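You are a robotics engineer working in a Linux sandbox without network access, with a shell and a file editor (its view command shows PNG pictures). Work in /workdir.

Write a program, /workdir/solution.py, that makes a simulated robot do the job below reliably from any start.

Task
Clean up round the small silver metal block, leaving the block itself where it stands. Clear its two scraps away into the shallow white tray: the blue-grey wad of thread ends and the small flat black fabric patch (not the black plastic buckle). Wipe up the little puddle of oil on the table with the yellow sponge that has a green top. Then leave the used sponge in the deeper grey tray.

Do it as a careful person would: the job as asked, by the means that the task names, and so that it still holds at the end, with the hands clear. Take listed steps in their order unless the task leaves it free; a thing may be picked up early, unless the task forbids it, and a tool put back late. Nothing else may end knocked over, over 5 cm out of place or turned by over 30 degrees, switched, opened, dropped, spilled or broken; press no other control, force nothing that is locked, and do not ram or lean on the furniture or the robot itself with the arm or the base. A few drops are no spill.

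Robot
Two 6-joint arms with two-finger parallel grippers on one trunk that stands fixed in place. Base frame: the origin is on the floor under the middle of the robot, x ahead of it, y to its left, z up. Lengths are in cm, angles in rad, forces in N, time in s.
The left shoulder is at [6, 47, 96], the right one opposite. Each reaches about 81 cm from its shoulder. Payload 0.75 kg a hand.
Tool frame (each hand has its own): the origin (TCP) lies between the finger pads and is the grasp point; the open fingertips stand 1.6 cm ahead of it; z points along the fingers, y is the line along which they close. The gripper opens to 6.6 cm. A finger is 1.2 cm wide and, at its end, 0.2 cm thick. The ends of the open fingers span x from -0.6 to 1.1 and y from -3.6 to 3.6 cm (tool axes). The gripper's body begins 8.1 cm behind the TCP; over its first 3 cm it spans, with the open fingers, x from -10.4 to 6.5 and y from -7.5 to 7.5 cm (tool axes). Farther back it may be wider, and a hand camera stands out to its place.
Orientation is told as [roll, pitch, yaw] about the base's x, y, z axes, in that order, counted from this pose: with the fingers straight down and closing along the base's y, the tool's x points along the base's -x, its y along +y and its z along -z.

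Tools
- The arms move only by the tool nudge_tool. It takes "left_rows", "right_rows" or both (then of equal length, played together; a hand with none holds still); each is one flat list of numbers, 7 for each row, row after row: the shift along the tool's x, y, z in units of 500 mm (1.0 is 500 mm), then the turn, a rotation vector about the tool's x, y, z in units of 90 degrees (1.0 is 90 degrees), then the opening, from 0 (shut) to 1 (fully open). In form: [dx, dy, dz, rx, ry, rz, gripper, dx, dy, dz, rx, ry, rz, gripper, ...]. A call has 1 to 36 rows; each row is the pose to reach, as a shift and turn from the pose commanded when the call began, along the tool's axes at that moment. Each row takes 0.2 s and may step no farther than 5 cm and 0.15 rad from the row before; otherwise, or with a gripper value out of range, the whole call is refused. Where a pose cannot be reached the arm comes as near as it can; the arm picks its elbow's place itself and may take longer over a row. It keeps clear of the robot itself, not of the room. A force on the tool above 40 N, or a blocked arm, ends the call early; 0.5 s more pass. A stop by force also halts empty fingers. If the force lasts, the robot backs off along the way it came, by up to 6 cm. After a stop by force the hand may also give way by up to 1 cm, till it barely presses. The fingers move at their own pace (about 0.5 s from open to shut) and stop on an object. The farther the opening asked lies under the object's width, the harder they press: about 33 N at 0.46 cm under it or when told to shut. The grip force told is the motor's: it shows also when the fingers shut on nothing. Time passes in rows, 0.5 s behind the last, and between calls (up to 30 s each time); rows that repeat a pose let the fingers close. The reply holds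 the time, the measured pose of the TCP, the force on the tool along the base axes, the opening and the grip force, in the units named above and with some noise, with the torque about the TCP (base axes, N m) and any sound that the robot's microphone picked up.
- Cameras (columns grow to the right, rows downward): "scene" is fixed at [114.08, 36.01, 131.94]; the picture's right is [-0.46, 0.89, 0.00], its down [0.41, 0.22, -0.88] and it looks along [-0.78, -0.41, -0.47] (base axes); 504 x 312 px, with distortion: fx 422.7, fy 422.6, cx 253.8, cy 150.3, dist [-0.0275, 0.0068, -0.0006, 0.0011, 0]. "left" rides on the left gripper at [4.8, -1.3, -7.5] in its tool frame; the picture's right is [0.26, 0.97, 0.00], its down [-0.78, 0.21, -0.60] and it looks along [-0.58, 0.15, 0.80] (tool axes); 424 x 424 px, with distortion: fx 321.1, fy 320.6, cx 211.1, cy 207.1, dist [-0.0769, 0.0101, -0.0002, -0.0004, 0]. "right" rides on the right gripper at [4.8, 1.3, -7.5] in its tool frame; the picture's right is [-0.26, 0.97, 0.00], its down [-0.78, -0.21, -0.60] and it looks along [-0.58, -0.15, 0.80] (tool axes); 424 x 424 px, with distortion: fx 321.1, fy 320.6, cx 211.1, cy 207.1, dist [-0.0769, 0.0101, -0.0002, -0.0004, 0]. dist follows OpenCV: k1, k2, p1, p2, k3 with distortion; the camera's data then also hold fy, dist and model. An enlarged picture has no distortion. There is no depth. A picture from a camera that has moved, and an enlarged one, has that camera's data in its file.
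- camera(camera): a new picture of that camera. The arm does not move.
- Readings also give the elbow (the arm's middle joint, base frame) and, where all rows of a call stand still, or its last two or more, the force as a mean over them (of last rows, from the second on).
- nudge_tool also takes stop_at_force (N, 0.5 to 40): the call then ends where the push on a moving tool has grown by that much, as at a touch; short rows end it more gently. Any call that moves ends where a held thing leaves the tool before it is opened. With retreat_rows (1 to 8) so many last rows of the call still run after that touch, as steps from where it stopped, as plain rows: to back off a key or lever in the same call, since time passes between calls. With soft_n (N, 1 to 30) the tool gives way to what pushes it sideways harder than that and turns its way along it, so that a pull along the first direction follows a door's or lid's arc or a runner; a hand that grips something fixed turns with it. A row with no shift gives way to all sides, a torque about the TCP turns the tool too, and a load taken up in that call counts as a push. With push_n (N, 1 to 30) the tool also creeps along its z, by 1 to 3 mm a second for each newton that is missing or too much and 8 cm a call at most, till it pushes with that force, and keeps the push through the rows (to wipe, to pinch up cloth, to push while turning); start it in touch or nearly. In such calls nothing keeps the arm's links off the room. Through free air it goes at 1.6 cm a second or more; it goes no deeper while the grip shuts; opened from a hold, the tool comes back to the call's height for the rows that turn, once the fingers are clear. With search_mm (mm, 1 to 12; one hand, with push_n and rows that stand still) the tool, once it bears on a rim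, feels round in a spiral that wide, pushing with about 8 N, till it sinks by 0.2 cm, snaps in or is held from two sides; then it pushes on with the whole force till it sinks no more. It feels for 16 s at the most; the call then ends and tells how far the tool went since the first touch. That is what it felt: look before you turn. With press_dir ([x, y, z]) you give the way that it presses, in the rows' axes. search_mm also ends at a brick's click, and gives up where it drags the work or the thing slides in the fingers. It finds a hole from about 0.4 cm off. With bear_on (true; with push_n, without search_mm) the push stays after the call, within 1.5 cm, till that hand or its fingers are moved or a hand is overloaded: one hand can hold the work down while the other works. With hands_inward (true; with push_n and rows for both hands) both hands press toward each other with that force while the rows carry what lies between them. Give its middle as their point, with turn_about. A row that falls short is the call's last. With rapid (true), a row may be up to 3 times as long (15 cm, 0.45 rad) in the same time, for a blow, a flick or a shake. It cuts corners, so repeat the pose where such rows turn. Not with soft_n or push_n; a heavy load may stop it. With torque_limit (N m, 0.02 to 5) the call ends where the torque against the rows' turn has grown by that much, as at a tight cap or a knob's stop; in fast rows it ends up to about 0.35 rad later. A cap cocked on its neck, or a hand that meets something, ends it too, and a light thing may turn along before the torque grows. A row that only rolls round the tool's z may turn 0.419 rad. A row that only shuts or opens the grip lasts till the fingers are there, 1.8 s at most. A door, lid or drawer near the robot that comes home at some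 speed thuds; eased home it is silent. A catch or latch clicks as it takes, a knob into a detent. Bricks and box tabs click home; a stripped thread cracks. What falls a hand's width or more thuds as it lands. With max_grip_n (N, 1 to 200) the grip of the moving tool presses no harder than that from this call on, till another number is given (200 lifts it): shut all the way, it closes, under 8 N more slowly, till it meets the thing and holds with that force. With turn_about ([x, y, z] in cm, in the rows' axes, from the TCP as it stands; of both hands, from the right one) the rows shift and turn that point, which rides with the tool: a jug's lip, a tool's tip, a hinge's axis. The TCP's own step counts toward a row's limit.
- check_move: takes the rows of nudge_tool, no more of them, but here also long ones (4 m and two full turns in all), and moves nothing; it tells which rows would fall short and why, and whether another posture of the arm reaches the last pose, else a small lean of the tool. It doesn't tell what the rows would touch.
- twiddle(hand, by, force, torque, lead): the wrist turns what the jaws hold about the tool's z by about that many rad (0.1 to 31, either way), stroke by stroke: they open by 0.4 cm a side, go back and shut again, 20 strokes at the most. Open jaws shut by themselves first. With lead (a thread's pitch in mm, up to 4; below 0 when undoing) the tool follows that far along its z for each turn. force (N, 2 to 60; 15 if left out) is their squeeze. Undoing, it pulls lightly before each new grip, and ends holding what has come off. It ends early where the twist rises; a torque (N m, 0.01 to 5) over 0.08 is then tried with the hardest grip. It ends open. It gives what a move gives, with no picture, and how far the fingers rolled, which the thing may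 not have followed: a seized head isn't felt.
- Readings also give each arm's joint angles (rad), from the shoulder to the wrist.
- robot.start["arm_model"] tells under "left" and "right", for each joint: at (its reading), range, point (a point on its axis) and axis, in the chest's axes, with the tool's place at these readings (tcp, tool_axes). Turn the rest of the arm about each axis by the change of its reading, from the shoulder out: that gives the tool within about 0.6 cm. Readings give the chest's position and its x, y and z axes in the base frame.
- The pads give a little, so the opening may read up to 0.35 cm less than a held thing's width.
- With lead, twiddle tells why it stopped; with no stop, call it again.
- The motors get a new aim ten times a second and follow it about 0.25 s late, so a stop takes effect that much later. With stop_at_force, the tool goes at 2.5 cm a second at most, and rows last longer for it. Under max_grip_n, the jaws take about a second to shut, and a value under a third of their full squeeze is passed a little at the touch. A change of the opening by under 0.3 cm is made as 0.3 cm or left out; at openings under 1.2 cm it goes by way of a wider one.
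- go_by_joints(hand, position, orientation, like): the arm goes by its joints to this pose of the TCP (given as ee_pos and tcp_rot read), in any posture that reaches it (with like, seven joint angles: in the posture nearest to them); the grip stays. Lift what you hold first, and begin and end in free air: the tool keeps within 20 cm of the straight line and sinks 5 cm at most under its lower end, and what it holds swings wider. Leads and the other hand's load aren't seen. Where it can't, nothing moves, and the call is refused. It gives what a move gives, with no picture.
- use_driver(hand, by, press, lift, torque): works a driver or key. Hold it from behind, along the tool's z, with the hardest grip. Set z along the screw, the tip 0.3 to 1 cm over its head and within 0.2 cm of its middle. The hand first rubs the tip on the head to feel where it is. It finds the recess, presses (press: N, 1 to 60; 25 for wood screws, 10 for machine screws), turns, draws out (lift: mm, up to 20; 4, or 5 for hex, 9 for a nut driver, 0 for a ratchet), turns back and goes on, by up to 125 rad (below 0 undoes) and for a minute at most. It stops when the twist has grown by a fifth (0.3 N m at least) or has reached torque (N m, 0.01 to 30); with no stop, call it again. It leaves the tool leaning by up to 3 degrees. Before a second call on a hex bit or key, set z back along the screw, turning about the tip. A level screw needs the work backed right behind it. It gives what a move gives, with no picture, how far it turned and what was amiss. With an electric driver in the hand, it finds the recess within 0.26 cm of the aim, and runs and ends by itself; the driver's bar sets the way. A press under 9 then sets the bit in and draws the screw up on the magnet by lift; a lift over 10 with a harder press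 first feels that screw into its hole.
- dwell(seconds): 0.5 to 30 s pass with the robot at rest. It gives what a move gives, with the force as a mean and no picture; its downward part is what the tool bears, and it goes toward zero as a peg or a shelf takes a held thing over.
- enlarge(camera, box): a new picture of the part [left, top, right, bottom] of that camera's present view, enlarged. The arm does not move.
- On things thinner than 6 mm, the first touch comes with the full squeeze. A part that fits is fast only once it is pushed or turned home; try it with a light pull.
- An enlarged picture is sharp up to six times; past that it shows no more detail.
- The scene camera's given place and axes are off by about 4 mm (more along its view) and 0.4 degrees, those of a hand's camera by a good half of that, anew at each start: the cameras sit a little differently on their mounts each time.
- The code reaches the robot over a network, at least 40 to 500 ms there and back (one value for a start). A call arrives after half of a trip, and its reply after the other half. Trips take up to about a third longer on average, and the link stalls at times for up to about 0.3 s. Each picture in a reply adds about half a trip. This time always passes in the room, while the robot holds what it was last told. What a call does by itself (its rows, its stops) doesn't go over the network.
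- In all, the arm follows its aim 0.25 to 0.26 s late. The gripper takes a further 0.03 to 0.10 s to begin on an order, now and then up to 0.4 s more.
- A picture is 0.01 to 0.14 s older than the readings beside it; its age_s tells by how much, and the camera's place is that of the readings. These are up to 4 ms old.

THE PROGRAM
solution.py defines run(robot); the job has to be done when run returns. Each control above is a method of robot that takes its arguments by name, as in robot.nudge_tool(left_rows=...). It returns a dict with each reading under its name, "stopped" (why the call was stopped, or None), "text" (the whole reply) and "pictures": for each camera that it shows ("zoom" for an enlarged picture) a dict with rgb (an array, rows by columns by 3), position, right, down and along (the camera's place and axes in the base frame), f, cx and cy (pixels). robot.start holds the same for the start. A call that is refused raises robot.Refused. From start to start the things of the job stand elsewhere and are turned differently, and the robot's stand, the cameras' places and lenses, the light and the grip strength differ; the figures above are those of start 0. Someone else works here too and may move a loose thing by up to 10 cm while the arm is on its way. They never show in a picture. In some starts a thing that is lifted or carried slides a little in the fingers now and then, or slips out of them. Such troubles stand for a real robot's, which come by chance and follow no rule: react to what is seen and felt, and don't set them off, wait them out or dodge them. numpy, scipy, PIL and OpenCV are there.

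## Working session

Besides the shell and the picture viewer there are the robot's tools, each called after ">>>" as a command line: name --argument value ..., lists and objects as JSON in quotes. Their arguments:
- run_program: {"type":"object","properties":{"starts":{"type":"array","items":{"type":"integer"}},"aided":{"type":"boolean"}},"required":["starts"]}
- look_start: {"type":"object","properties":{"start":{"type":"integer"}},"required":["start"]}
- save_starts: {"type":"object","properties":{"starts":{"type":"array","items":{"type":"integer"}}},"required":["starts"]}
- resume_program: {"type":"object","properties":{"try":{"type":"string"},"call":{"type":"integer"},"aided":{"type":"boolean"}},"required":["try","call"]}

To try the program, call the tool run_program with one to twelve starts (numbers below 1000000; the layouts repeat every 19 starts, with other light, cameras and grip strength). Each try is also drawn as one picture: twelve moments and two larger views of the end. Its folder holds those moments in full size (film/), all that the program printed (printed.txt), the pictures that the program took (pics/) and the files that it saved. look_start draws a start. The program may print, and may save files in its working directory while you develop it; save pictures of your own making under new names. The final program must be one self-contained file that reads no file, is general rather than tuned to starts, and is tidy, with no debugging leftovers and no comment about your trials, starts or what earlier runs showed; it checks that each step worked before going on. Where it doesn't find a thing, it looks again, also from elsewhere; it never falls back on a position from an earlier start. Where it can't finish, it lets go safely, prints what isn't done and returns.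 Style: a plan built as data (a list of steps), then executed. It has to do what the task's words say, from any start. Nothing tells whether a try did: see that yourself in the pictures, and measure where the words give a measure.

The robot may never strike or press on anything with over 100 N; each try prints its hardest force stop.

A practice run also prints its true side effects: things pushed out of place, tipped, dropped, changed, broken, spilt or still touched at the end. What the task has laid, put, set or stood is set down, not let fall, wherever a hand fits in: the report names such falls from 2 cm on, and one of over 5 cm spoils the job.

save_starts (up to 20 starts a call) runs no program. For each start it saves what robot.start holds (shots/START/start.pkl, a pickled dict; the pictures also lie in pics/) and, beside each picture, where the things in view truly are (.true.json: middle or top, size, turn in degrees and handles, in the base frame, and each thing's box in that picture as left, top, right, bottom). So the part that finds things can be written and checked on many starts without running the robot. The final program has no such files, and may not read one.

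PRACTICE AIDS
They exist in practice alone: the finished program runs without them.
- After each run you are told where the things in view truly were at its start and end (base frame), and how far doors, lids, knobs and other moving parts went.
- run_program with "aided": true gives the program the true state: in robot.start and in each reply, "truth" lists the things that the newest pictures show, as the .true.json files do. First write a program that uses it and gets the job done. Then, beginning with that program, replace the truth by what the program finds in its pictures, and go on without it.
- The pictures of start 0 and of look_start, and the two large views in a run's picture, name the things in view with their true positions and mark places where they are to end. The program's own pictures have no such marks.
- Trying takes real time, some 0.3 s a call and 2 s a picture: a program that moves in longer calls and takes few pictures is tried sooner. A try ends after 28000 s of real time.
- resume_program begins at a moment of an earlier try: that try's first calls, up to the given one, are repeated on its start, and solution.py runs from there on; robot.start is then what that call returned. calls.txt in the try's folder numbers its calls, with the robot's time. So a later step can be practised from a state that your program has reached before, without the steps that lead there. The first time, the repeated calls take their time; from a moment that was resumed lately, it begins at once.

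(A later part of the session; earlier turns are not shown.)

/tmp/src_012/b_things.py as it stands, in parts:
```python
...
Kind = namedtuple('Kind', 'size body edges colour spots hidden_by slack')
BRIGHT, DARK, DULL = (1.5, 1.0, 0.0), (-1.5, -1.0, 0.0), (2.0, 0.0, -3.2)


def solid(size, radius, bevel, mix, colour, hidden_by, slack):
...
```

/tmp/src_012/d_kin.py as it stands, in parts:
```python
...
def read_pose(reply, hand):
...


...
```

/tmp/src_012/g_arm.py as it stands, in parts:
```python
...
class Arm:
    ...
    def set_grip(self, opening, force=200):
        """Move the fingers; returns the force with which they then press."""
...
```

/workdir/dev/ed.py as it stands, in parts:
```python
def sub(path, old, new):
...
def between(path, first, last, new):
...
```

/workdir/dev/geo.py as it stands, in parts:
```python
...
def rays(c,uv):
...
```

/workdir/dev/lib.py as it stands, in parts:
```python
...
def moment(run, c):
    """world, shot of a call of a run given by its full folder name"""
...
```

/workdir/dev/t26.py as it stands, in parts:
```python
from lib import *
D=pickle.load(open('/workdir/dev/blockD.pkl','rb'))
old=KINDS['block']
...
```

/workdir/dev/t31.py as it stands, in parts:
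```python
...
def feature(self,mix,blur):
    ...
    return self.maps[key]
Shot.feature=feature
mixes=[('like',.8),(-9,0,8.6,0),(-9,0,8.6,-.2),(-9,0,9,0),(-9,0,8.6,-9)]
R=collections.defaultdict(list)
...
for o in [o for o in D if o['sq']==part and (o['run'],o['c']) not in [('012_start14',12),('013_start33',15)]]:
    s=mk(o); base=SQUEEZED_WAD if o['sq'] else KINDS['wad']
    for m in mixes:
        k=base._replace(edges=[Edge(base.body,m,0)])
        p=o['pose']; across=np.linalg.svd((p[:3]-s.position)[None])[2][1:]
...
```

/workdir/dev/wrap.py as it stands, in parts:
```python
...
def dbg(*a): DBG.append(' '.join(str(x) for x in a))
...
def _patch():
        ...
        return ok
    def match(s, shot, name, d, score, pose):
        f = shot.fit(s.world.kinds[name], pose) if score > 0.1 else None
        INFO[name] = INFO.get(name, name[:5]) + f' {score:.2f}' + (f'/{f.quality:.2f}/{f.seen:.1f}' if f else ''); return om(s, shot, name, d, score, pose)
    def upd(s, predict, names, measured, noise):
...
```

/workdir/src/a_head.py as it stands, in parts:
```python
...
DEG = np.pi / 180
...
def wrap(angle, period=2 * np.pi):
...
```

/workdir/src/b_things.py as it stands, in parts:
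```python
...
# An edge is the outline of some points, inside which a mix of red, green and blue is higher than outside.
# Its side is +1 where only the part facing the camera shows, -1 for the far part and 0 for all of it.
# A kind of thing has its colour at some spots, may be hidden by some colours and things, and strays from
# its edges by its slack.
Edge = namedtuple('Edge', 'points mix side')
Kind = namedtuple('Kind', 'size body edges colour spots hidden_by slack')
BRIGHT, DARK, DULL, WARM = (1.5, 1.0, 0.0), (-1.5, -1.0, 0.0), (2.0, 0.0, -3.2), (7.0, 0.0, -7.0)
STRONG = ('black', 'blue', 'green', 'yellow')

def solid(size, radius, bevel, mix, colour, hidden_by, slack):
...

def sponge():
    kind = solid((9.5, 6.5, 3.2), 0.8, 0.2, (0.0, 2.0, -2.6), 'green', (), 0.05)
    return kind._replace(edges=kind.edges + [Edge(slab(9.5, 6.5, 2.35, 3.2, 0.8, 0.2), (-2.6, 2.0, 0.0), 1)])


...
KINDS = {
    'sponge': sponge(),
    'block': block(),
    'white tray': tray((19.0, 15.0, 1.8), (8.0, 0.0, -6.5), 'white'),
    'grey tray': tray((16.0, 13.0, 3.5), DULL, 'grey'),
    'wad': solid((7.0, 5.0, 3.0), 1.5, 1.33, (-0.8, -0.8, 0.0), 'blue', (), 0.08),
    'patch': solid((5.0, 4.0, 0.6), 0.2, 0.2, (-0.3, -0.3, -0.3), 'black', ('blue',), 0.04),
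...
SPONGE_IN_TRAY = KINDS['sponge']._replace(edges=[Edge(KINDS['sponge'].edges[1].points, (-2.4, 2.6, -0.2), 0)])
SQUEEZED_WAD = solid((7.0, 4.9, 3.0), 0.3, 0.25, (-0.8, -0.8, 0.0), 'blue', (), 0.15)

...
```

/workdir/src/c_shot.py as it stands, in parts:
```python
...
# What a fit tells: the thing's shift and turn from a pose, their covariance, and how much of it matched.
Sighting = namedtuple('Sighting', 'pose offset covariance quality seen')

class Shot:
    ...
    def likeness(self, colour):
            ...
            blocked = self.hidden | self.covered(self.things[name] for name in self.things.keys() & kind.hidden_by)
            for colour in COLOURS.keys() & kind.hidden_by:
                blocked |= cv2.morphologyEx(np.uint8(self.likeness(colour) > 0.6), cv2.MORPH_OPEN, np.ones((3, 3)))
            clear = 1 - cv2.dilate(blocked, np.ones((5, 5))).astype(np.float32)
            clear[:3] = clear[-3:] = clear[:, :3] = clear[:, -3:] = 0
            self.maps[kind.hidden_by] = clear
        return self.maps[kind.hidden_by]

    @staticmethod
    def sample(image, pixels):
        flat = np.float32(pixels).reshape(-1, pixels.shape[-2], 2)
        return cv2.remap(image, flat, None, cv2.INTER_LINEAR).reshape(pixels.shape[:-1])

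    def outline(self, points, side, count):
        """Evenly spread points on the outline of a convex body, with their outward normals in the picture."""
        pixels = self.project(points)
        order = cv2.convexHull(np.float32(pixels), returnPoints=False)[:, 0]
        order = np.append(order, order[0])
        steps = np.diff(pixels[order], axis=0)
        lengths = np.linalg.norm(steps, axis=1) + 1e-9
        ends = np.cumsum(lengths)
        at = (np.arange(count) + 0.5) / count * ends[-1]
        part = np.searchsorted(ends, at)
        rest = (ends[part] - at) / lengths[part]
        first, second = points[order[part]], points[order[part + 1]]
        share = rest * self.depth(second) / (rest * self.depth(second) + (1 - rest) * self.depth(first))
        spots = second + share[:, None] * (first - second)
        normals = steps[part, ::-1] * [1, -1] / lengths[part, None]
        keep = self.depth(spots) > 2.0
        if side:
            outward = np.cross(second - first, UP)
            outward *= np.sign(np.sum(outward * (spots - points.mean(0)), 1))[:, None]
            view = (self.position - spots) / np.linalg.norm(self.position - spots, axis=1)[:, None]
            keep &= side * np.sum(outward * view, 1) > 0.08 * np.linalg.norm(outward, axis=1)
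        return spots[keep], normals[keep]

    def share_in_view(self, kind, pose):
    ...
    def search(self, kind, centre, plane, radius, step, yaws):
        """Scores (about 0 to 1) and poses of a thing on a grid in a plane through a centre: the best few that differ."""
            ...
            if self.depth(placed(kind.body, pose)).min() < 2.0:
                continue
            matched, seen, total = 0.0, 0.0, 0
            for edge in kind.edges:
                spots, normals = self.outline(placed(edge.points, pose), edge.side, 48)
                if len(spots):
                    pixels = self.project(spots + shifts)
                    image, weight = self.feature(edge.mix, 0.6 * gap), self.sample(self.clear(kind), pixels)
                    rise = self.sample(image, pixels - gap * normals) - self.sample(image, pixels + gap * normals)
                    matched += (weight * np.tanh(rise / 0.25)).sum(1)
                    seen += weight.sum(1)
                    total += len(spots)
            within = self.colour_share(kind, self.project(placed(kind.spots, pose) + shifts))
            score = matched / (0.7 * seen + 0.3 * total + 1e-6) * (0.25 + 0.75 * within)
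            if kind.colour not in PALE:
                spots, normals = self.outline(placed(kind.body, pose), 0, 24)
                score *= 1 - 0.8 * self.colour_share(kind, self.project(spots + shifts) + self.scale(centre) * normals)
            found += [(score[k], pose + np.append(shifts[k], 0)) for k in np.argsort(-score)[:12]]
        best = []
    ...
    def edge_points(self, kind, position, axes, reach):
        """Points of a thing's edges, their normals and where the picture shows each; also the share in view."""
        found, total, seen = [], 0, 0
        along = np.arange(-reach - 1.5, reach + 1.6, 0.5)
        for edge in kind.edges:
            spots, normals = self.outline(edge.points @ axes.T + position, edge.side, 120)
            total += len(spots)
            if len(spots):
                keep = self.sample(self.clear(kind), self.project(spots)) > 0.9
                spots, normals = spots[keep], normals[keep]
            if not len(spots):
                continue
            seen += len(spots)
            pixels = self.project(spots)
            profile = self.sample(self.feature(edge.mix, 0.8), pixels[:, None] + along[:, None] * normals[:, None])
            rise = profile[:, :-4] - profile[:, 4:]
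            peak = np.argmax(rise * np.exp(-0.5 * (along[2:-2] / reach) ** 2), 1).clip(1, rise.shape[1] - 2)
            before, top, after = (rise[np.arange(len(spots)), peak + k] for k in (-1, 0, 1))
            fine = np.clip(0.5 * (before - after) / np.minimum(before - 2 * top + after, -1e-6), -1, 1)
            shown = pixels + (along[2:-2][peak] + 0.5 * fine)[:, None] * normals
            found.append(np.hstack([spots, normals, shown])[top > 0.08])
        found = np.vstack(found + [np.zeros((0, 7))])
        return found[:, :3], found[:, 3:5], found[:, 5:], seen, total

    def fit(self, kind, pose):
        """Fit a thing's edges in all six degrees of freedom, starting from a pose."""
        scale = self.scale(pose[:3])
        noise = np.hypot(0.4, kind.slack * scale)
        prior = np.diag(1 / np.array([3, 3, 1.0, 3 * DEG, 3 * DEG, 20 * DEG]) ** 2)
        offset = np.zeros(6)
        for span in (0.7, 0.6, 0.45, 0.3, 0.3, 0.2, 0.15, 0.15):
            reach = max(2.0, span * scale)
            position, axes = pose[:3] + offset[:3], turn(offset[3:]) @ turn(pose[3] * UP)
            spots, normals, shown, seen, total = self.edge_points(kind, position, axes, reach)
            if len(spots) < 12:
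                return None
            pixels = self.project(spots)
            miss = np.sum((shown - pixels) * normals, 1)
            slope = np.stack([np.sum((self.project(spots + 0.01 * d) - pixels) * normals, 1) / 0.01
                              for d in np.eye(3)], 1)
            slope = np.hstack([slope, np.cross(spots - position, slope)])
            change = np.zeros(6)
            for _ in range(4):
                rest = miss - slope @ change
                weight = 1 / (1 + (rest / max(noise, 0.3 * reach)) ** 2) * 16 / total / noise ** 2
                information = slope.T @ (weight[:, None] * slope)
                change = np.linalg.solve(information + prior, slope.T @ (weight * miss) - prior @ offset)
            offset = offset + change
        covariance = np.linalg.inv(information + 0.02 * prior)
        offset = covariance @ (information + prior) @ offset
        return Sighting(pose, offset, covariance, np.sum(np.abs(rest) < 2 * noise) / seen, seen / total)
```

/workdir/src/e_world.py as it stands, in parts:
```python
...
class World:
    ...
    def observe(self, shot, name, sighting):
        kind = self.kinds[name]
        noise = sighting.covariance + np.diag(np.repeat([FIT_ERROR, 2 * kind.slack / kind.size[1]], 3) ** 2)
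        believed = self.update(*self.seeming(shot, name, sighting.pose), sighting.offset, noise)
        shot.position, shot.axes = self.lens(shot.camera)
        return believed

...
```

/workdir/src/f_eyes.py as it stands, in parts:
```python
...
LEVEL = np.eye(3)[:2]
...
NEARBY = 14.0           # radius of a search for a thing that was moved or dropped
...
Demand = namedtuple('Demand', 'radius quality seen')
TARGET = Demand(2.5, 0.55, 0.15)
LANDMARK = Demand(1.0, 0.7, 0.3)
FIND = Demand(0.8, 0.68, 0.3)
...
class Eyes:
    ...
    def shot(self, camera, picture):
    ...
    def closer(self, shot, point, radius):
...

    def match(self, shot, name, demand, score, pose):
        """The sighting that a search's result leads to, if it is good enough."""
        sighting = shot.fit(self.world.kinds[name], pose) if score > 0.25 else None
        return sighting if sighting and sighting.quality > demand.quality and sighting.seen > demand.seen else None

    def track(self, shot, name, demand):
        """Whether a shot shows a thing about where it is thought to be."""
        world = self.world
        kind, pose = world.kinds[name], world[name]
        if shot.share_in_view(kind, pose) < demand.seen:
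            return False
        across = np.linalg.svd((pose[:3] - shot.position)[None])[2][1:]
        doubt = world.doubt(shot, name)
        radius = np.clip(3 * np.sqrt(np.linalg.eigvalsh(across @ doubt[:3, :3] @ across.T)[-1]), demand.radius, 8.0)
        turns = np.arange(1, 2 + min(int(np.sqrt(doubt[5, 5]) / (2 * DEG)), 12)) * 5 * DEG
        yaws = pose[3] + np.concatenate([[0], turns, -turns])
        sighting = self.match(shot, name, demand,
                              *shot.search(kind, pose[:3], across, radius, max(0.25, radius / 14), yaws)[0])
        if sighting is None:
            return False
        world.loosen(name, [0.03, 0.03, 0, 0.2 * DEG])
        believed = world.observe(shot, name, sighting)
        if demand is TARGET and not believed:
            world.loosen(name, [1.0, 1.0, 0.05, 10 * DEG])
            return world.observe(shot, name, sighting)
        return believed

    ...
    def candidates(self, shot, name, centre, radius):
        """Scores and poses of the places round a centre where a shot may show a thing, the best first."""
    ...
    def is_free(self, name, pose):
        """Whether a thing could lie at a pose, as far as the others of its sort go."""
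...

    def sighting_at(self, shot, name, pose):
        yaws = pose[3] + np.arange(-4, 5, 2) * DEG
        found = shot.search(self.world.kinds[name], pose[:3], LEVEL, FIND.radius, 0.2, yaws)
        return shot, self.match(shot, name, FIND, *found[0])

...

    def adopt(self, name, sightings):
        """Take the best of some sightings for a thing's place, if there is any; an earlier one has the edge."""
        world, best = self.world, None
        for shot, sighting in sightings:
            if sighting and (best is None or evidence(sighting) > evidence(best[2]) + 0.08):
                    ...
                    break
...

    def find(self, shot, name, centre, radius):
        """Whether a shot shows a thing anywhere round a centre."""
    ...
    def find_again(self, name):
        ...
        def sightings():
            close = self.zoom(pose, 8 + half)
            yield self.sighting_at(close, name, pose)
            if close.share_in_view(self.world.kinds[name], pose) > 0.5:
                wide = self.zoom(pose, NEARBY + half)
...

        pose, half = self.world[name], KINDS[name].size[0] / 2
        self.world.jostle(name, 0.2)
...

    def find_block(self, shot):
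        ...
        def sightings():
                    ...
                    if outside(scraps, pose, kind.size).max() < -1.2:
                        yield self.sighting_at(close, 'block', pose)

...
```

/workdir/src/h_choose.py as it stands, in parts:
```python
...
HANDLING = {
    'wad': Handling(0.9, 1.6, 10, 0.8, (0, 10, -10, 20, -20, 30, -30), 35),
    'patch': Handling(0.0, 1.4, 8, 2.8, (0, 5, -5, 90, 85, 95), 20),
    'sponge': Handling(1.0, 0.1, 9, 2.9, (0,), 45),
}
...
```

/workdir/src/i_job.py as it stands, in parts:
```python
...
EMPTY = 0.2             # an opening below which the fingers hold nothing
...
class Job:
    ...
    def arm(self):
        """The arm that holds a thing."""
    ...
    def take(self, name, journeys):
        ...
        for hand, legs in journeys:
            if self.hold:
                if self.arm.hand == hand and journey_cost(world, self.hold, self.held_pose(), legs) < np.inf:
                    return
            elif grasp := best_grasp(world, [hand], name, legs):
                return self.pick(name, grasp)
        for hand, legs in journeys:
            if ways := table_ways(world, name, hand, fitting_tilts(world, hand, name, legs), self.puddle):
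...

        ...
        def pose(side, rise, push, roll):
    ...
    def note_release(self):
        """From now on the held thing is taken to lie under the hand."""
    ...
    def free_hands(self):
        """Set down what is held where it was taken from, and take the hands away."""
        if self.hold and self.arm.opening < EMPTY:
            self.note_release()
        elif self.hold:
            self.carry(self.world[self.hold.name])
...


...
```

```bash
cd /workdir; cp -r src /tmp/src_014; cat > /tmp/e.py <<'E'
import sys; sys.path.insert(0,'/workdir/dev')
from ed import *
sub('src/b_things.py',"""# Its side is +1 where only the part facing the camera shows, -1 for the far part and 0 for all of it.
""","""# Its side is +1 where only the part facing the camera shows, -1 for the far part and 0 for all of it.
# With a lining, it counts only where that colour lies just inside it, so shadows and reflections do not.
""")
sub('src/b_things.py',"Edge = namedtuple('Edge', 'points mix side')","Edge = namedtuple('Edge', 'points mix side lining', defaults=[None])")
sub('src/b_things.py',"""BRIGHT, DARK, DULL, WARM = (1.5, 1.0, 0.0), (-1.5, -1.0, 0.0), (2.0, 0.0, -3.2), (7.0, 0.0, -7.0)
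""","""BRIGHT, DARK, DULL = (1.5, 1.0, 0.0), (-1.5, -1.0, 0.0), (2.0, 0.0, -3.2)
WARM, COOL = (7.0, 0.0, -7.0), (-9.0, 0.0, 8.6)
""")
sub('src/b_things.py',"""def sponge():""","""def wad(size, radius, bevel, slack):
    kind = solid(size, radius, bevel, COOL, 'blue', (), slack)
    return kind._replace(edges=[Edge(kind.body, COOL, 0, 'blue')])


def sponge():""")
sub('src/b_things.py',"solid((7.0, 5.0, 3.0), 1.5, 1.33, (-0.8, -0.8, 0.0), 'blue', (), 0.08)","wad((7.0, 5.0, 3.0), 1.5, 1.33, 0.08)")
sub('src/b_things.py',"solid((7.0, 4.9, 3.0), 0.3, 0.25, (-0.8, -0.8, 0.0), 'blue', (), 0.15)","wad((7.0, 4.9, 3.0), 0.3, 0.25, 0.15)")
sub('src/c_shot.py',"""    def outline(self, points, side, count):""","""    def lined(self, edge, pixels):
        \"\"\"How well some pixels suit as the inside of an edge.\"\"\"
        return 0.15 + 0.85 * self.sample(self.likeness(edge.lining), pixels) if edge.lining else 1.0

    def outline(self, points, side, count):""")
sub('src/c_shot.py',"""                    rise = self.sample(image, pixels - gap * normals) - self.sample(image, pixels + gap * normals)
                    matched += (weight * np.tanh(rise / 0.25)).sum(1)
""","""                    rise = self.sample(image, pixels - gap * normals) - self.sample(image, pixels + gap * normals)
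                    matched += (weight * self.lined(edge, pixels - 2 * gap * normals) * np.tanh(rise / 0.25)).sum(1)
""")
sub('src/c_shot.py',"""            profile = self.sample(self.feature(edge.mix, 0.8), pixels[:, None] + along[:, None] * normals[:, None])
            rise = profile[:, :-4] - profile[:, 4:]
            peak = np.argmax(rise * np.exp(-0.5 * (along[2:-2] / reach) ** 2), 1).clip(1, rise.shape[1] - 2)
""","""            rays = pixels[:, None] + along[:, None] * normals[:, None]
            profile = self.sample(self.feature(edge.mix, 0.8), rays)
            rise = profile[:, :-4] - profile[:, 4:]
            trust = np.exp(-0.5 * (along[2:-2] / reach) ** 2) * self.lined(edge, rays[:, :-4] - 3 * normals[:, None])
            peak = np.argmax(rise * trust, 1).clip(1, rise.shape[1] - 2)
""")
sub('dev/t31.py',"Shot.feature=feature\n","")
sub('dev/t31.py',"mixes=[('like',.8),(-9,0,8.6,0),(-9,0,8.6,-.2),(-9,0,9,0),(-9,0,8.6,-9)]","mixes=[(-9,0,8.6),(-6.3,0,5.7),(-4.4,0,3.6)]")
sub('dev/t31.py',"Edge(base.body,m,0)","Edge(base.body,m,0,'blue')")
E
python3 /tmp/e.py; (python3 dev/t31.py 0 > /tmp/o0 & python3 dev/t31.py 1 > /tmp/o1; wait); cat /tmp/o0 /tmp/o1
```

```text
('hand', '(-4.4, 0, 3.6)') 172 score [0.46 0.54 0.65] q [0.75 0.86 0.98] yaw [ 0.89  3.15 21.95] wrong 1 rival q [0.   0.68] range% [-0.96  1.36  2.9 ]
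('hand', '(-6.3, 0, 5.7)') 172 score [0.46 0.56 0.67] q [0.78 0.86 0.99] yaw [ 0.8   3.41 22.13] wrong 1 rival q [0.   0.69] range% [-0.92  1.58  3.19]
('hand', '(-9, 0, 8.6)') 172 score [0.47 0.58 0.7 ] q [0.79 0.86 0.99] yaw [0.72 3.38 6.61] wrong 0 rival q [0.   0.73] range% [-0.59  1.74  3.51]
('scene', '(-4.4, 0, 3.6)') 46 score [0.46 0.52 0.62] q [0.69 0.74 0.82] yaw [0.9  2.62 5.67] wrong 0 rival q [0.72 0.73] range% [0.07 0.67 1.09]
('scene', '(-6.3, 0, 5.7)') 46 score [0.52 0.59 0.68] q [0.75 0.85 0.93] yaw [0.75 2.31 2.74] wrong 0 rival q [0.7  0.74] range% [0.11 0.68 1.07]
('scene', '(-9, 0, 8.6)') 46 score [0.57 0.64 0.75] q [0.8  0.9  0.98] yaw [0.52 2.03 2.93] wrong 0 rival q [0.74 0.79] range% [0.11 0.67 1.35]
('hand', '(-4.4, 0, 3.6)') 46 score [0.31 0.43 0.6 ] q [0.91 0.98 1.  ] yaw [ 0.87  2.87 88.22] wrong 1 rival q [0.98 1.  ] range% [-0.66  1.56  3.85]
('hand', '(-6.3, 0, 5.7)') 46 score [0.33 0.46 0.62] q [0.92 0.99 1.  ] yaw [ 0.83  3.31 87.64] wrong 2 rival q [0.99 1.  ] range% [-0.88  1.65  3.91]
('hand', '(-9, 0, 8.6)') 46 score [0.34 0.48 0.64] q [0.92 1.   1.  ] yaw [ 0.87  3.13 87.91] wrong 2 rival q [1. 1.] range% [-0.53  1.71  4.32]
('scene', '(-4.4, 0, 3.6)') 57 score [0.57 0.72 0.85] q [0.93 0.98 1.  ] yaw [0.46 1.08 1.94] wrong 0 rival q [0.   0.75] range% [-0.27  0.45  0.83]
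('scene', '(-6.3, 0, 5.7)') 57 score [0.62 0.76 0.87] q [0.98 1.   1.  ] yaw [0.5  0.98 2.02] wrong 0 rival q [0.   0.79] range% [-0.23  0.5   0.87]
('scene', '(-9, 0, 8.6)') 57 score [0.64 0.78 0.88] q [1. 1. 1.] yaw [0.43 0.97 1.85] wrong 0 rival q [0.   0.84] range% [-0.21  0.48  0.91]
```

```bash
cd /workdir; python3 - <<'E'
import glob,re,collections,numpy as np
R=collections.defaultdict(list)
for f in sorted(glob.glob('runs/01[34]_*/dbg.txt')):
    for l in open(f):
        m=re.match(r'(\d+) adopt (wad|patch|sponge|block|white tray|grey tray) (True|False) (.*)',l)
        if m and m[2]!='wad':
            q=[float(x) for x in re.findall(r'\d\.\d\d/(\d\.\d\d)/',m[4])]
            R[m[2]].append(max(q,default=0))
            if m[3]=='False' or max(q)<.9: print(f[5:16],l.strip()[:170])
for k,v in R.items(): print(k,len(v),np.percentile(v,[0,10,50]))
E
grep -c '!!' runs/014_*/dbg.txt; grep '!!' runs/014_*/dbg.txt | grep -v start39
```

```text
013_start25 11 adopt grey tray True grey  0.55/0.87/0.9 0.24/0.39/1.0 0.52/0.87/0.9 x1 [52.15 21.26 80.    0.24] T[53.0, 21.0, 81.7]y104.0t0
013_start30 19 adopt patch True patch 0.76/0.88/1.0 0.44/0.88/1.0 0.43/0.88/1.0 0.46/0.77/1.0 0.76/0.87/1.0 0.44/0.87/1.0 0.43/0.87/1.0 0.41/0.77/1.0 x0 [58.4  -9.32 82.2   0.  ] T[5
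014_start15 10 adopt grey tray True grey  0.45/0.82/1.0 x2 [46.71 28.89 80.    1.89] T[46.6, 28.8, 81.7]y18.0t0
014_start15 27 adopt white tray False white 0.11/0.96/0.1  T[56.0, -28.3, 80.9]y117.0t0
014_start15 47 adopt white tray False white 0.37/1.00/0.2  T[56.0, -28.3, 80.9]y117.0t0
014_start15 94 adopt grey tray True grey  0.49/0.81/1.0 0.46/0.82/1.0 x1 [47.27 29.12 80.02  1.89] T[46.6, 28.8, 81.7]y18.0t0
014_start15 99 adopt grey tray True grey  0.41/0.78/0.7 0.39/0.78/0.7 0.19/0.78/0.7 x1 [47.29 29.16 80.02  1.89] T[46.6, 28.8, 81.7]y18.0t0
014_start15 122 adopt grey tray True grey  0.52/0.84/1.0 0.53/0.83/1.0 0.35/0.83/1.0 0.48/0.84/0.9 x2 [47.   29.23 80.03  1.89] T[46.3, 28.9, 81.7]y18.0t0
014_start19 128 adopt grey tray False grey  0.31/0.88/0.2  T[47.0, 24.8, 81.7]y-74.0t0
014_start21 13 adopt grey tray True grey  0.54/0.83/0.9 0.56/0.83/0.9 0.40/0.83/0.9 x2 [50.44 23.25 80.01  1.26] T[50.0, 22.6, 81.7]y162.0t0
014_start21 112 adopt grey tray True grey  0.53/0.84/0.9 0.52/0.85/0.9 0.50/0.84/0.9 0.36/0.85/0.9 x3 [50.95 23.04 80.    1.26] T[50.0, 22.6, 81.7]y162.0t0
014_start21 117 adopt grey tray True grey  0.53/0.86/0.7 0.50/0.86/0.7 x1 [50.88 23.04 80.    1.26] T[50.0, 22.6, 81.7]y162.0t0
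014_start30 19 adopt patch True patch 0.76/0.88/1.0 0.44/0.88/1.0 0.43/0.88/1.0 0.46/0.77/1.0 0.76/0.87/1.0 0.44/0.87/1.0 0.43/0.87/1.0 0.41/0.77/1.0 x0 [58.4  -9.33 82.2   0.  ] T[5
014_start30 95 adopt grey tray True grey  0.41/0.85/0.3 x2 [54.85 19.72 80.01  0.81] T[54.8, 19.7, 81.7]y136.0t0
014_start30 98 adopt grey tray True grey  0.56/0.87/0.6 x0 [54.9  19.71 80.01  0.8 ] T[54.8, 19.7, 81.7]y136.0t0
block 42 [0.93 0.98 1.  ]
sponge 56 [0.91 0.96 1.  ]
white tray 86 [0.92  0.975 1.   ]
grey tray 64 [0.78  0.853 0.97 ]
patch 53 [0.88  0.942 1.   ]
runs/014_start12/dbg.txt:1
runs/014_start14/dbg.txt:0
runs/014_start15/dbg.txt:0
runs/014_start17/dbg.txt:1
runs/014_start18/dbg.txt:0
runs/014_start19/dbg.txt:0
runs/014_start21/dbg.txt:0
runs/014_start26/dbg.txt:0
runs/014_start27/dbg.txt:0
runs/014_start30/dbg.txt:0
runs/014_start31/dbg.txt:0
runs/014_start39/dbg.txt:6
runs/014_start12/dbg.txt:!! pick the patch is not where it was
runs/014_start17/dbg.txt:!! pick the patch is not where it was
```

```bash
cd /workdir; cat > dev/t33.py <<'E'
from lib import *
N={'wad':'wad','patch':'patch','sponge':'sponge'}
for run in sorted(glob.glob('/workdir/runs/'+sys.argv[1]+'*')):
    try: L=pickle.load(open(run+'/log.pkl','rb'))
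    except: continue
    out=[]; cur={}
    for i,(n,kw,o) in enumerate(L):
        if n!='nudge_tool': continue
        h='left' if 'left_rows' in kw else 'right'; g=kw[h+'_rows'][-1]
        if g==0:
            p,A=read_pose(o,h); ts=[(np.linalg.norm(np.array(t['centre'])-p),k,t) for t in o.get('truth',[]) for k in N if k in t['name'] and 'centre' in t]
            if ts:
                d,k,t=min(ts,key=lambda x:x[0])
                if d<8: cur.setdefault(h,(k,[]))[1].append(np.append((np.array(t['centre'])-p)@A,o[h+'_grip_width']))
        elif h in cur:
            k,a=cur.pop(h); a=np.array(a); out.append(f'{k} n{len(a)} maxstep {np.abs(np.diff(a,axis=0)).max(0) if len(a)>1 else 0}')
    print(run[-11:],' | '.join(out))
E
python3 dev/t33.py '01[24]'; cat runs/014_start12/printed.txt; ls runs/014_start12 | grep -v jpg
```

```text
/012_start1 wad n5 maxstep [0.09 0.12 0.18 0.18] | patch n7 maxstep [0.05 0.11 0.08 0.  ] | sponge n33 maxstep [0.69 0.9  0.86 0.77]
012_start10 wad n7 maxstep [0.1  0.07 0.11 0.02] | wad n5 maxstep [0.49 0.09 0.13 0.07] | patch n7 maxstep [0.13 0.08 0.1  0.01] | sponge n20 maxstep [0.45 0.46 0.2  0.14]
012_start12 
012_start13 wad n5 maxstep [0.27 0.17 0.16 0.05] | patch n6 maxstep [0.27 0.27 0.02 0.  ] | sponge n22 maxstep [0.33 0.11 0.42 0.54]
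012_start14 
012_start15 wad n7 maxstep [0.12 0.07 0.11 0.13] | wad n7 maxstep [0.08 0.05 0.06 0.13] | wad n7 maxstep [0.03 0.1  0.08 0.12] | wad n7 maxstep [0.07 0.08 0.07 0.01] | wad n7 maxstep [0.1  0.08 0.11 0.  ] | wad n6 maxstep [0.1  0.09 0.05 0.07]
012_start16 wad n6 maxstep [0.24 0.35 0.17 0.12] | patch n5 maxstep [0.05 0.28 0.04 0.  ] | sponge n21 maxstep [0.26 0.28 0.36 0.46]
/012_start3 wad n7 maxstep [0.1  0.14 0.06 0.07] | patch n5 maxstep [0.2  0.12 0.09 0.  ] | sponge n24 maxstep [0.31 0.72 0.63 0.16]
/012_start4 wad n6 maxstep [0.22 0.18 0.12 0.03] | patch n7 maxstep [0.09 0.13 0.04 0.04] | sponge n18 maxstep [0.78 1.03 0.37 0.27]
/012_start5 wad n6 maxstep [1.1  0.28 0.12 0.11] | patch n6 maxstep [0.55 1.15 0.83 0.04] | sponge n19 maxstep [0.73 0.16 0.64 0.66]
/012_start6 wad n7 maxstep [0.09 0.05 0.17 0.13] | patch n7 maxstep [0.07 0.1  0.06 0.  ] | sponge n24 maxstep [0.4  0.32 0.26 0.14]
/012_start9 wad n6 maxstep [0.46 0.19 0.04 0.19] | patch n6 maxstep [0.09 0.08 0.08 0.  ] | sponge n22 maxstep [0.33 0.71 0.4  0.61]
014_start12 wad n5 maxstep [0.05 0.07 0.05 0.04] | patch n7 maxstep [0.07 0.06 0.22 0.  ] | sponge n23 maxstep [0.86 0.39 0.23 0.12]
014_start14 wad n5 maxstep [0.03 0.05 0.06 0.18] | patch n5 maxstep [0.11 0.03 0.09 0.03] | sponge n18 maxstep [0.83 1.25 0.18 0.38]
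014_start15 wad n6 maxstep [0.57 0.4  0.28 0.07] | patch n7 maxstep [0.41 0.51 0.33 0.  ] | sponge n22 maxstep [0.42 0.53 0.46 0.15]
014_start17 wad n7 maxstep [0.17 0.07 0.11 0.  ] | patch n7 maxstep [0.26 0.45 0.12 0.08] | sponge n22 maxstep [0.46 0.95 0.38 0.82]
014_start18 wad n6 maxstep [0.35 0.17 0.2  0.21] | patch n6 maxstep [0.23 0.19 0.07 0.07] | sponge n21 maxstep [0.38 0.18 0.38 0.49]
014_start19 wad n6 maxstep [0.6  1.26 0.33 0.15] | patch n6 maxstep [0.12 1.07 1.08 0.  ] | sponge n9 maxstep [0.14 0.65 0.35 0.61] | sponge n21 maxstep [0.17 0.06 0.18 0.36]
014_start21 wad n7 maxstep [0.94 0.41 0.13 0.08] | patch n6 maxstep [0.4  0.56 0.26 0.13] | sponge n34 maxstep [0.25 0.64 0.52 0.15]
014_start26 wad n5 maxstep [0.58 0.25 0.12 0.09] | patch n6 maxstep [0.39 0.23 0.09 0.  ] | sponge n20 maxstep [0.66 0.31 0.34 0.37] | sponge n8 maxstep [0.28 0.53 0.31 0.78]
014_start27 wad n6 maxstep [0.09 0.05 0.04 0.54] | patch n6 maxstep [0.05 0.05 0.08 0.  ] | sponge n20 maxstep [0.25 0.07 0.3  0.14] | sponge n10 maxstep [0.6  0.18 0.46 0.56]
014_start30 wad n5 maxstep [0.26 0.11 0.07 0.  ] | patch n5 maxstep [0.23 0.33 0.43 0.07] | sponge n22 maxstep [0.3  0.17 0.33 0.58]
014_start31 wad n6 maxstep [0.14 0.05 0.03 0.06] | patch n7 maxstep [0.07 0.08 0.05 0.  ] | sponge n20 maxstep [0.92 0.31 0.27 0.14]
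014_start39 patch n1 maxstep 0
Trying to put the fabric patch in the white tray: the patch is not where it was.
The job is done.
calls.txt
dbg.txt
film
film.png
log.pkl
pics
printed.txt
solution.py
worlds.pkl
```

```bash
cd /workdir; sed -e "s/^mixes=.*/mixes=[(-9,0,8.6)]/" -e "s/base=SQUEEZED_WAD if o\['sq'\] else KINDS\['wad'\]/base=SQUEEZED_WAD if not o['sq'] else KINDS['wad']/" dev/t31.py > dev/t31b.py; (python3 dev/t31b.py 0 > /tmp/o0 & python3 dev/t31b.py 1 > /tmp/o1; wait); cat /tmp/o0 /tmp/o1
```

```text
('hand', '(-9, 0, 8.6)') 172 score [0.33 0.37 0.42] q [0.48 0.56 0.84] yaw [ 1.47 85.06 90.  ] wrong 34 rival q [0.67 0.8 ] range% [-1.49 11.04 15.69]
('scene', '(-9, 0, 8.6)') 46 score [0.35 0.37 0.41] q [0.44 0.65 0.81] yaw [ 1.91 65.41 88.1 ] wrong 6 rival q [0.82 0.84] range% [-1.08  1.51  2.99]
('hand', '(-9, 0, 8.6)') 46 score [0.4  0.49 0.58] q [0.72 0.82 0.91] yaw [ 1.73 11.03 70.7 ] wrong 3 rival q [0.9  0.97] range% [-13.18  -9.76  -4.15]
('scene', '(-9, 0, 8.6)') 57 score [0.42 0.46 0.5 ] q [0.36 0.54 0.68] yaw [17.13 83.77 89.92] wrong 32 rival q [0.73 0.77] range% [-10.12  -3.09  -1.38]
```

```bash
cd /workdir; grep -h -o "[a-z' ]*left the tool.*" runs/01*/dbg.txt | sort | uniq -c; cat > /tmp/e.py <<'E'
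import sys; sys.path.insert(0,'/workdir/dev')
from ed import *
sub('src/b_things.py',"SQUEEZED_WAD = wad((7.0, 4.9, 3.0), 0.3, 0.25, 0.15)\n","""SQUEEZED_WAD = wad((7.0, 4.9, 3.0), 0.3, 0.25, 0.15)
SHAPES = {'wad': (KINDS['wad'], SQUEEZED_WAD)}
""")
sub('src/c_shot.py',"'pose offset covariance quality seen')","'kind pose offset covariance quality seen')")
sub('src/c_shot.py',"return Sighting(pose, offset","return Sighting(kind, pose, offset")
sub('src/e_world.py',"""        kind = self.kinds[name]
        noise = sighting""","""        kind = self.kinds[name] = sighting.kind
        noise = sighting""")
sub('src/f_eyes.py',"""    def match(self, shot, name, demand, score, pose):
        \"\"\"The sighting that a search's result leads to, if it is good enough.\"\"\"
        sighting = shot.fit(self.world.kinds[name], pose) if score > 0.25 else None
""","""    @staticmethod
    def match(shot, kind, demand, score, pose):
        \"\"\"The sighting that a search's result leads to, if it is good enough.\"\"\"
        sighting = shot.fit(kind, pose) if score > 0.25 else None
""")
sub('src/f_eyes.py',"sighting = self.match(shot, name, demand,","sighting = self.match(shot, kind, demand,")
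between('src/f_eyes.py',"    def sighting_at(self","    def adopt(self",'''    def sighting_at(self, shot, kind, pose):
        found = shot.search(kind, pose[:3], LEVEL, FIND.radius, 0.2, pose[3] + np.arange(-4, 5, 2) * DEG)
        return shot, self.match(shot, kind, FIND, *found[0])

    def sightings_near(self, shot, name, candidates):
        """Close shots of the best of some candidates, each with a sighting of the thing, turned any way, or None."""
        known = self.world.kinds[name]
        for point in [pose[:3] for score, pose in candidates[:3] if score > 0.3]:
            close = self.closer(shot, point, 8 + known.size[0] / 2)
            for kind in [known] + [shape for shape in SHAPES.get(name, ()) if shape is not known]:
                found = close.search(kind, point, LEVEL, max(3.0, kind.size[1] / 3), 0.4, np.arange(0, 180, 4) * DEG)
                yield from (self.sighting_at(close, kind, pose) for score, pose in found
                            if score > 0.6 * found[0][0] and self.is_free(name, pose))

''')
sub('src/f_eyes.py',"""            yield self.sighting_at(close, name, pose)
            if close.share_in_view(self.world.kinds[name], pose) > 0.5:""","""            yield self.sighting_at(close, kind, pose)
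            if close.share_in_view(kind, pose) > 0.5:""")
sub('src/f_eyes.py',"pose, half = self.world[name], KINDS[name].size[0] / 2","kind, pose, half = self.world.kinds[name], self.world[name], KINDS[name].size[0] / 2")
sub('src/f_eyes.py',"yield self.sighting_at(close, 'block', pose)","yield self.sighting_at(close, kind, pose)")
sub('src/i_job.py',"""        if self.hold and self.arm.opening < EMPTY:
            self.note_release()
""","""        if self.hold:
            with suppress(Slip):
                self.arm.set_grip(0, HANDLING[self.hold.name].force)
        if self.hold and self.arm.opening < EMPTY:
            self.note_release()
""")
sub('dev/wrap.py',"""    def match(s, shot, name, d, score, pose):
        f = shot.fit(s.world.kinds[name], pose) if score > 0.1 else None
        INFO[name] = INFO.get(name, name[:5]) + f' {score:.2f}' + (f'/{f.quality:.2f}/{f.seen:.1f}' if f else ''); return om(s, shot, name, d, score, pose)""",
"""    def match(s, shot, kind, d, score, pose):
        f = shot.fit(kind, pose) if score > 0.1 else None; name = next(n for n in KINDS if KINDS[n].colour == kind.colour)
        INFO[name] = INFO.get(name, name[:5]) + f' {"*" * (kind is not KINDS[name])}{score:.2f}' + (f'/{f.quality:.2f}/{f.seen:.1f}' if f else ''); return om(shot, kind, d, score, pose)""")
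E
cat dev/ed.py; python3 /tmp/e.py; sed -n '/def sighting_at/,/def find(/p' src/f_eyes.py
```

```text
      2  the held thing left the tool; the commanded pose is now the measured one
def sub(path, old, new):
    path = '/workdir/' + path; s = open(path).read(); assert s.count(old) == 1, (path, s.count(old), old); open(path, 'w').write(s.replace(old, new))
def between(path, first, last, new):
    path = '/workdir/' + path; s = open(path).read(); i = s.index(first); j = s.index(last, i + 1) if last else len(s); open(path, 'w').write(s[:i] + new + s[j:])
    def sighting_at(self, shot, kind, pose):
        found = shot.search(kind, pose[:3], LEVEL, FIND.radius, 0.2, pose[3] + np.arange(-4, 5, 2) * DEG)
        return shot, self.match(shot, kind, FIND, *found[0])

    def sightings_near(self, shot, name, candidates):
        """Close shots of the best of some candidates, each with a sighting of the thing, turned any way, or None."""
        known = self.world.kinds[name]
        for point in [pose[:3] for score, pose in candidates[:3] if score > 0.3]:
            close = self.closer(shot, point, 8 + known.size[0] / 2)
            for kind in [known] + [shape for shape in SHAPES.get(name, ()) if shape is not known]:
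                found = close.search(kind, point, LEVEL, max(3.0, kind.size[1] / 3), 0.4, np.arange(0, 180, 4) * DEG)
                yield from (self.sighting_at(close, kind, pose) for score, pose in found
                            if score > 0.6 * found[0][0] and self.is_free(name, pose))

    def adopt(self, name, sightings):
        """Take the best of some sightings for a thing's place, if there is any; an earlier one has the edge."""
        world, best = self.world, None
        for shot, sighting in sightings:
            if sighting and (best is None or evidence(sighting) > evidence(best[2]) + 0.08):
                best = shot, name, sighting
                if sighting.quality > CERTAIN:
                    break
        if best is None:
            return False
        if name in world.lying and same_place(best[2].pose, world[name], 1.2, 6 * DEG) and world.observe(*best):
            return True
        world.lay(name, best[2].pose, 4.0)
        return world.observe(*best)

    def find(self, shot, name, centre, radius):
```

```bash
cd /workdir; python3 - <<'E'
import glob,re,collections,numpy as np
R=collections.defaultdict(list)
for f in sorted(glob.glob('runs/01[24]_*/dbg.txt')):
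    if '39' in f: continue
    for l in open(f):
        m=re.match(r'(\d+) look . (wad|patch|sponge) (True|False) (.*) rel',l)
        if m:
            part=[p for p in m[4].split(' | ') if p.startswith(m[2][:5])]
            q=[float(x) for x in re.findall(r'\d\.\d\d/(\d\.\d\d)/',part[0])] if part else []
            x=[int(x) for x in re.findall(r'x(\d+)',part[0])] if part else []
            if m[3]=='True': R[m[2]].append(q[0])
            if m[3]=='False' or q[0]<.8 or len(x)>1: print(f[5:16],m[1],m[2],m[3],part)
for k,v in R.items(): print(k,len(v),np.percentile(v,[0,10,50]))
E
```

```text
012_start13 50 patch False ['patch 0.37/0.55/0.8']
012_start5/ 43 patch True ['patch 0.46/0.98/1.0 x461 x24']
014_start12 42 patch True ['patch 0.58/0.97/1.0 x896 x22']
014_start17 46 patch True ['patch 0.55/1.00/1.0 x482 x9']
wad 81 [0.85 0.89 1.  ]
patch 69 [0.9   0.998 1.   ]
sponge 69 [0.85  0.958 1.   ]
```

```bash
cd /workdir; sed -i 's/^TARGET = Demand(2.5, 0.55, 0.15)/TARGET = Demand(2.5, 0.7, 0.15)/' src/f_eyes.py; dev/build.sh dev/wrap.py; python3 - <<'E'
import sys; sys.path.insert(0,'/workdir/dev')
from lib import *
w,e,s=moment('014_start39',12)
e.closer=lambda shot,p,r:s
print(e.find(s,'wad',w['block'],NEARBY),w['wad'],w.kinds['wad'] is KINDS['wad'])
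E
```

```text
1618 solution.py
True [64.82 -8.41 82.2   0.01] True
```

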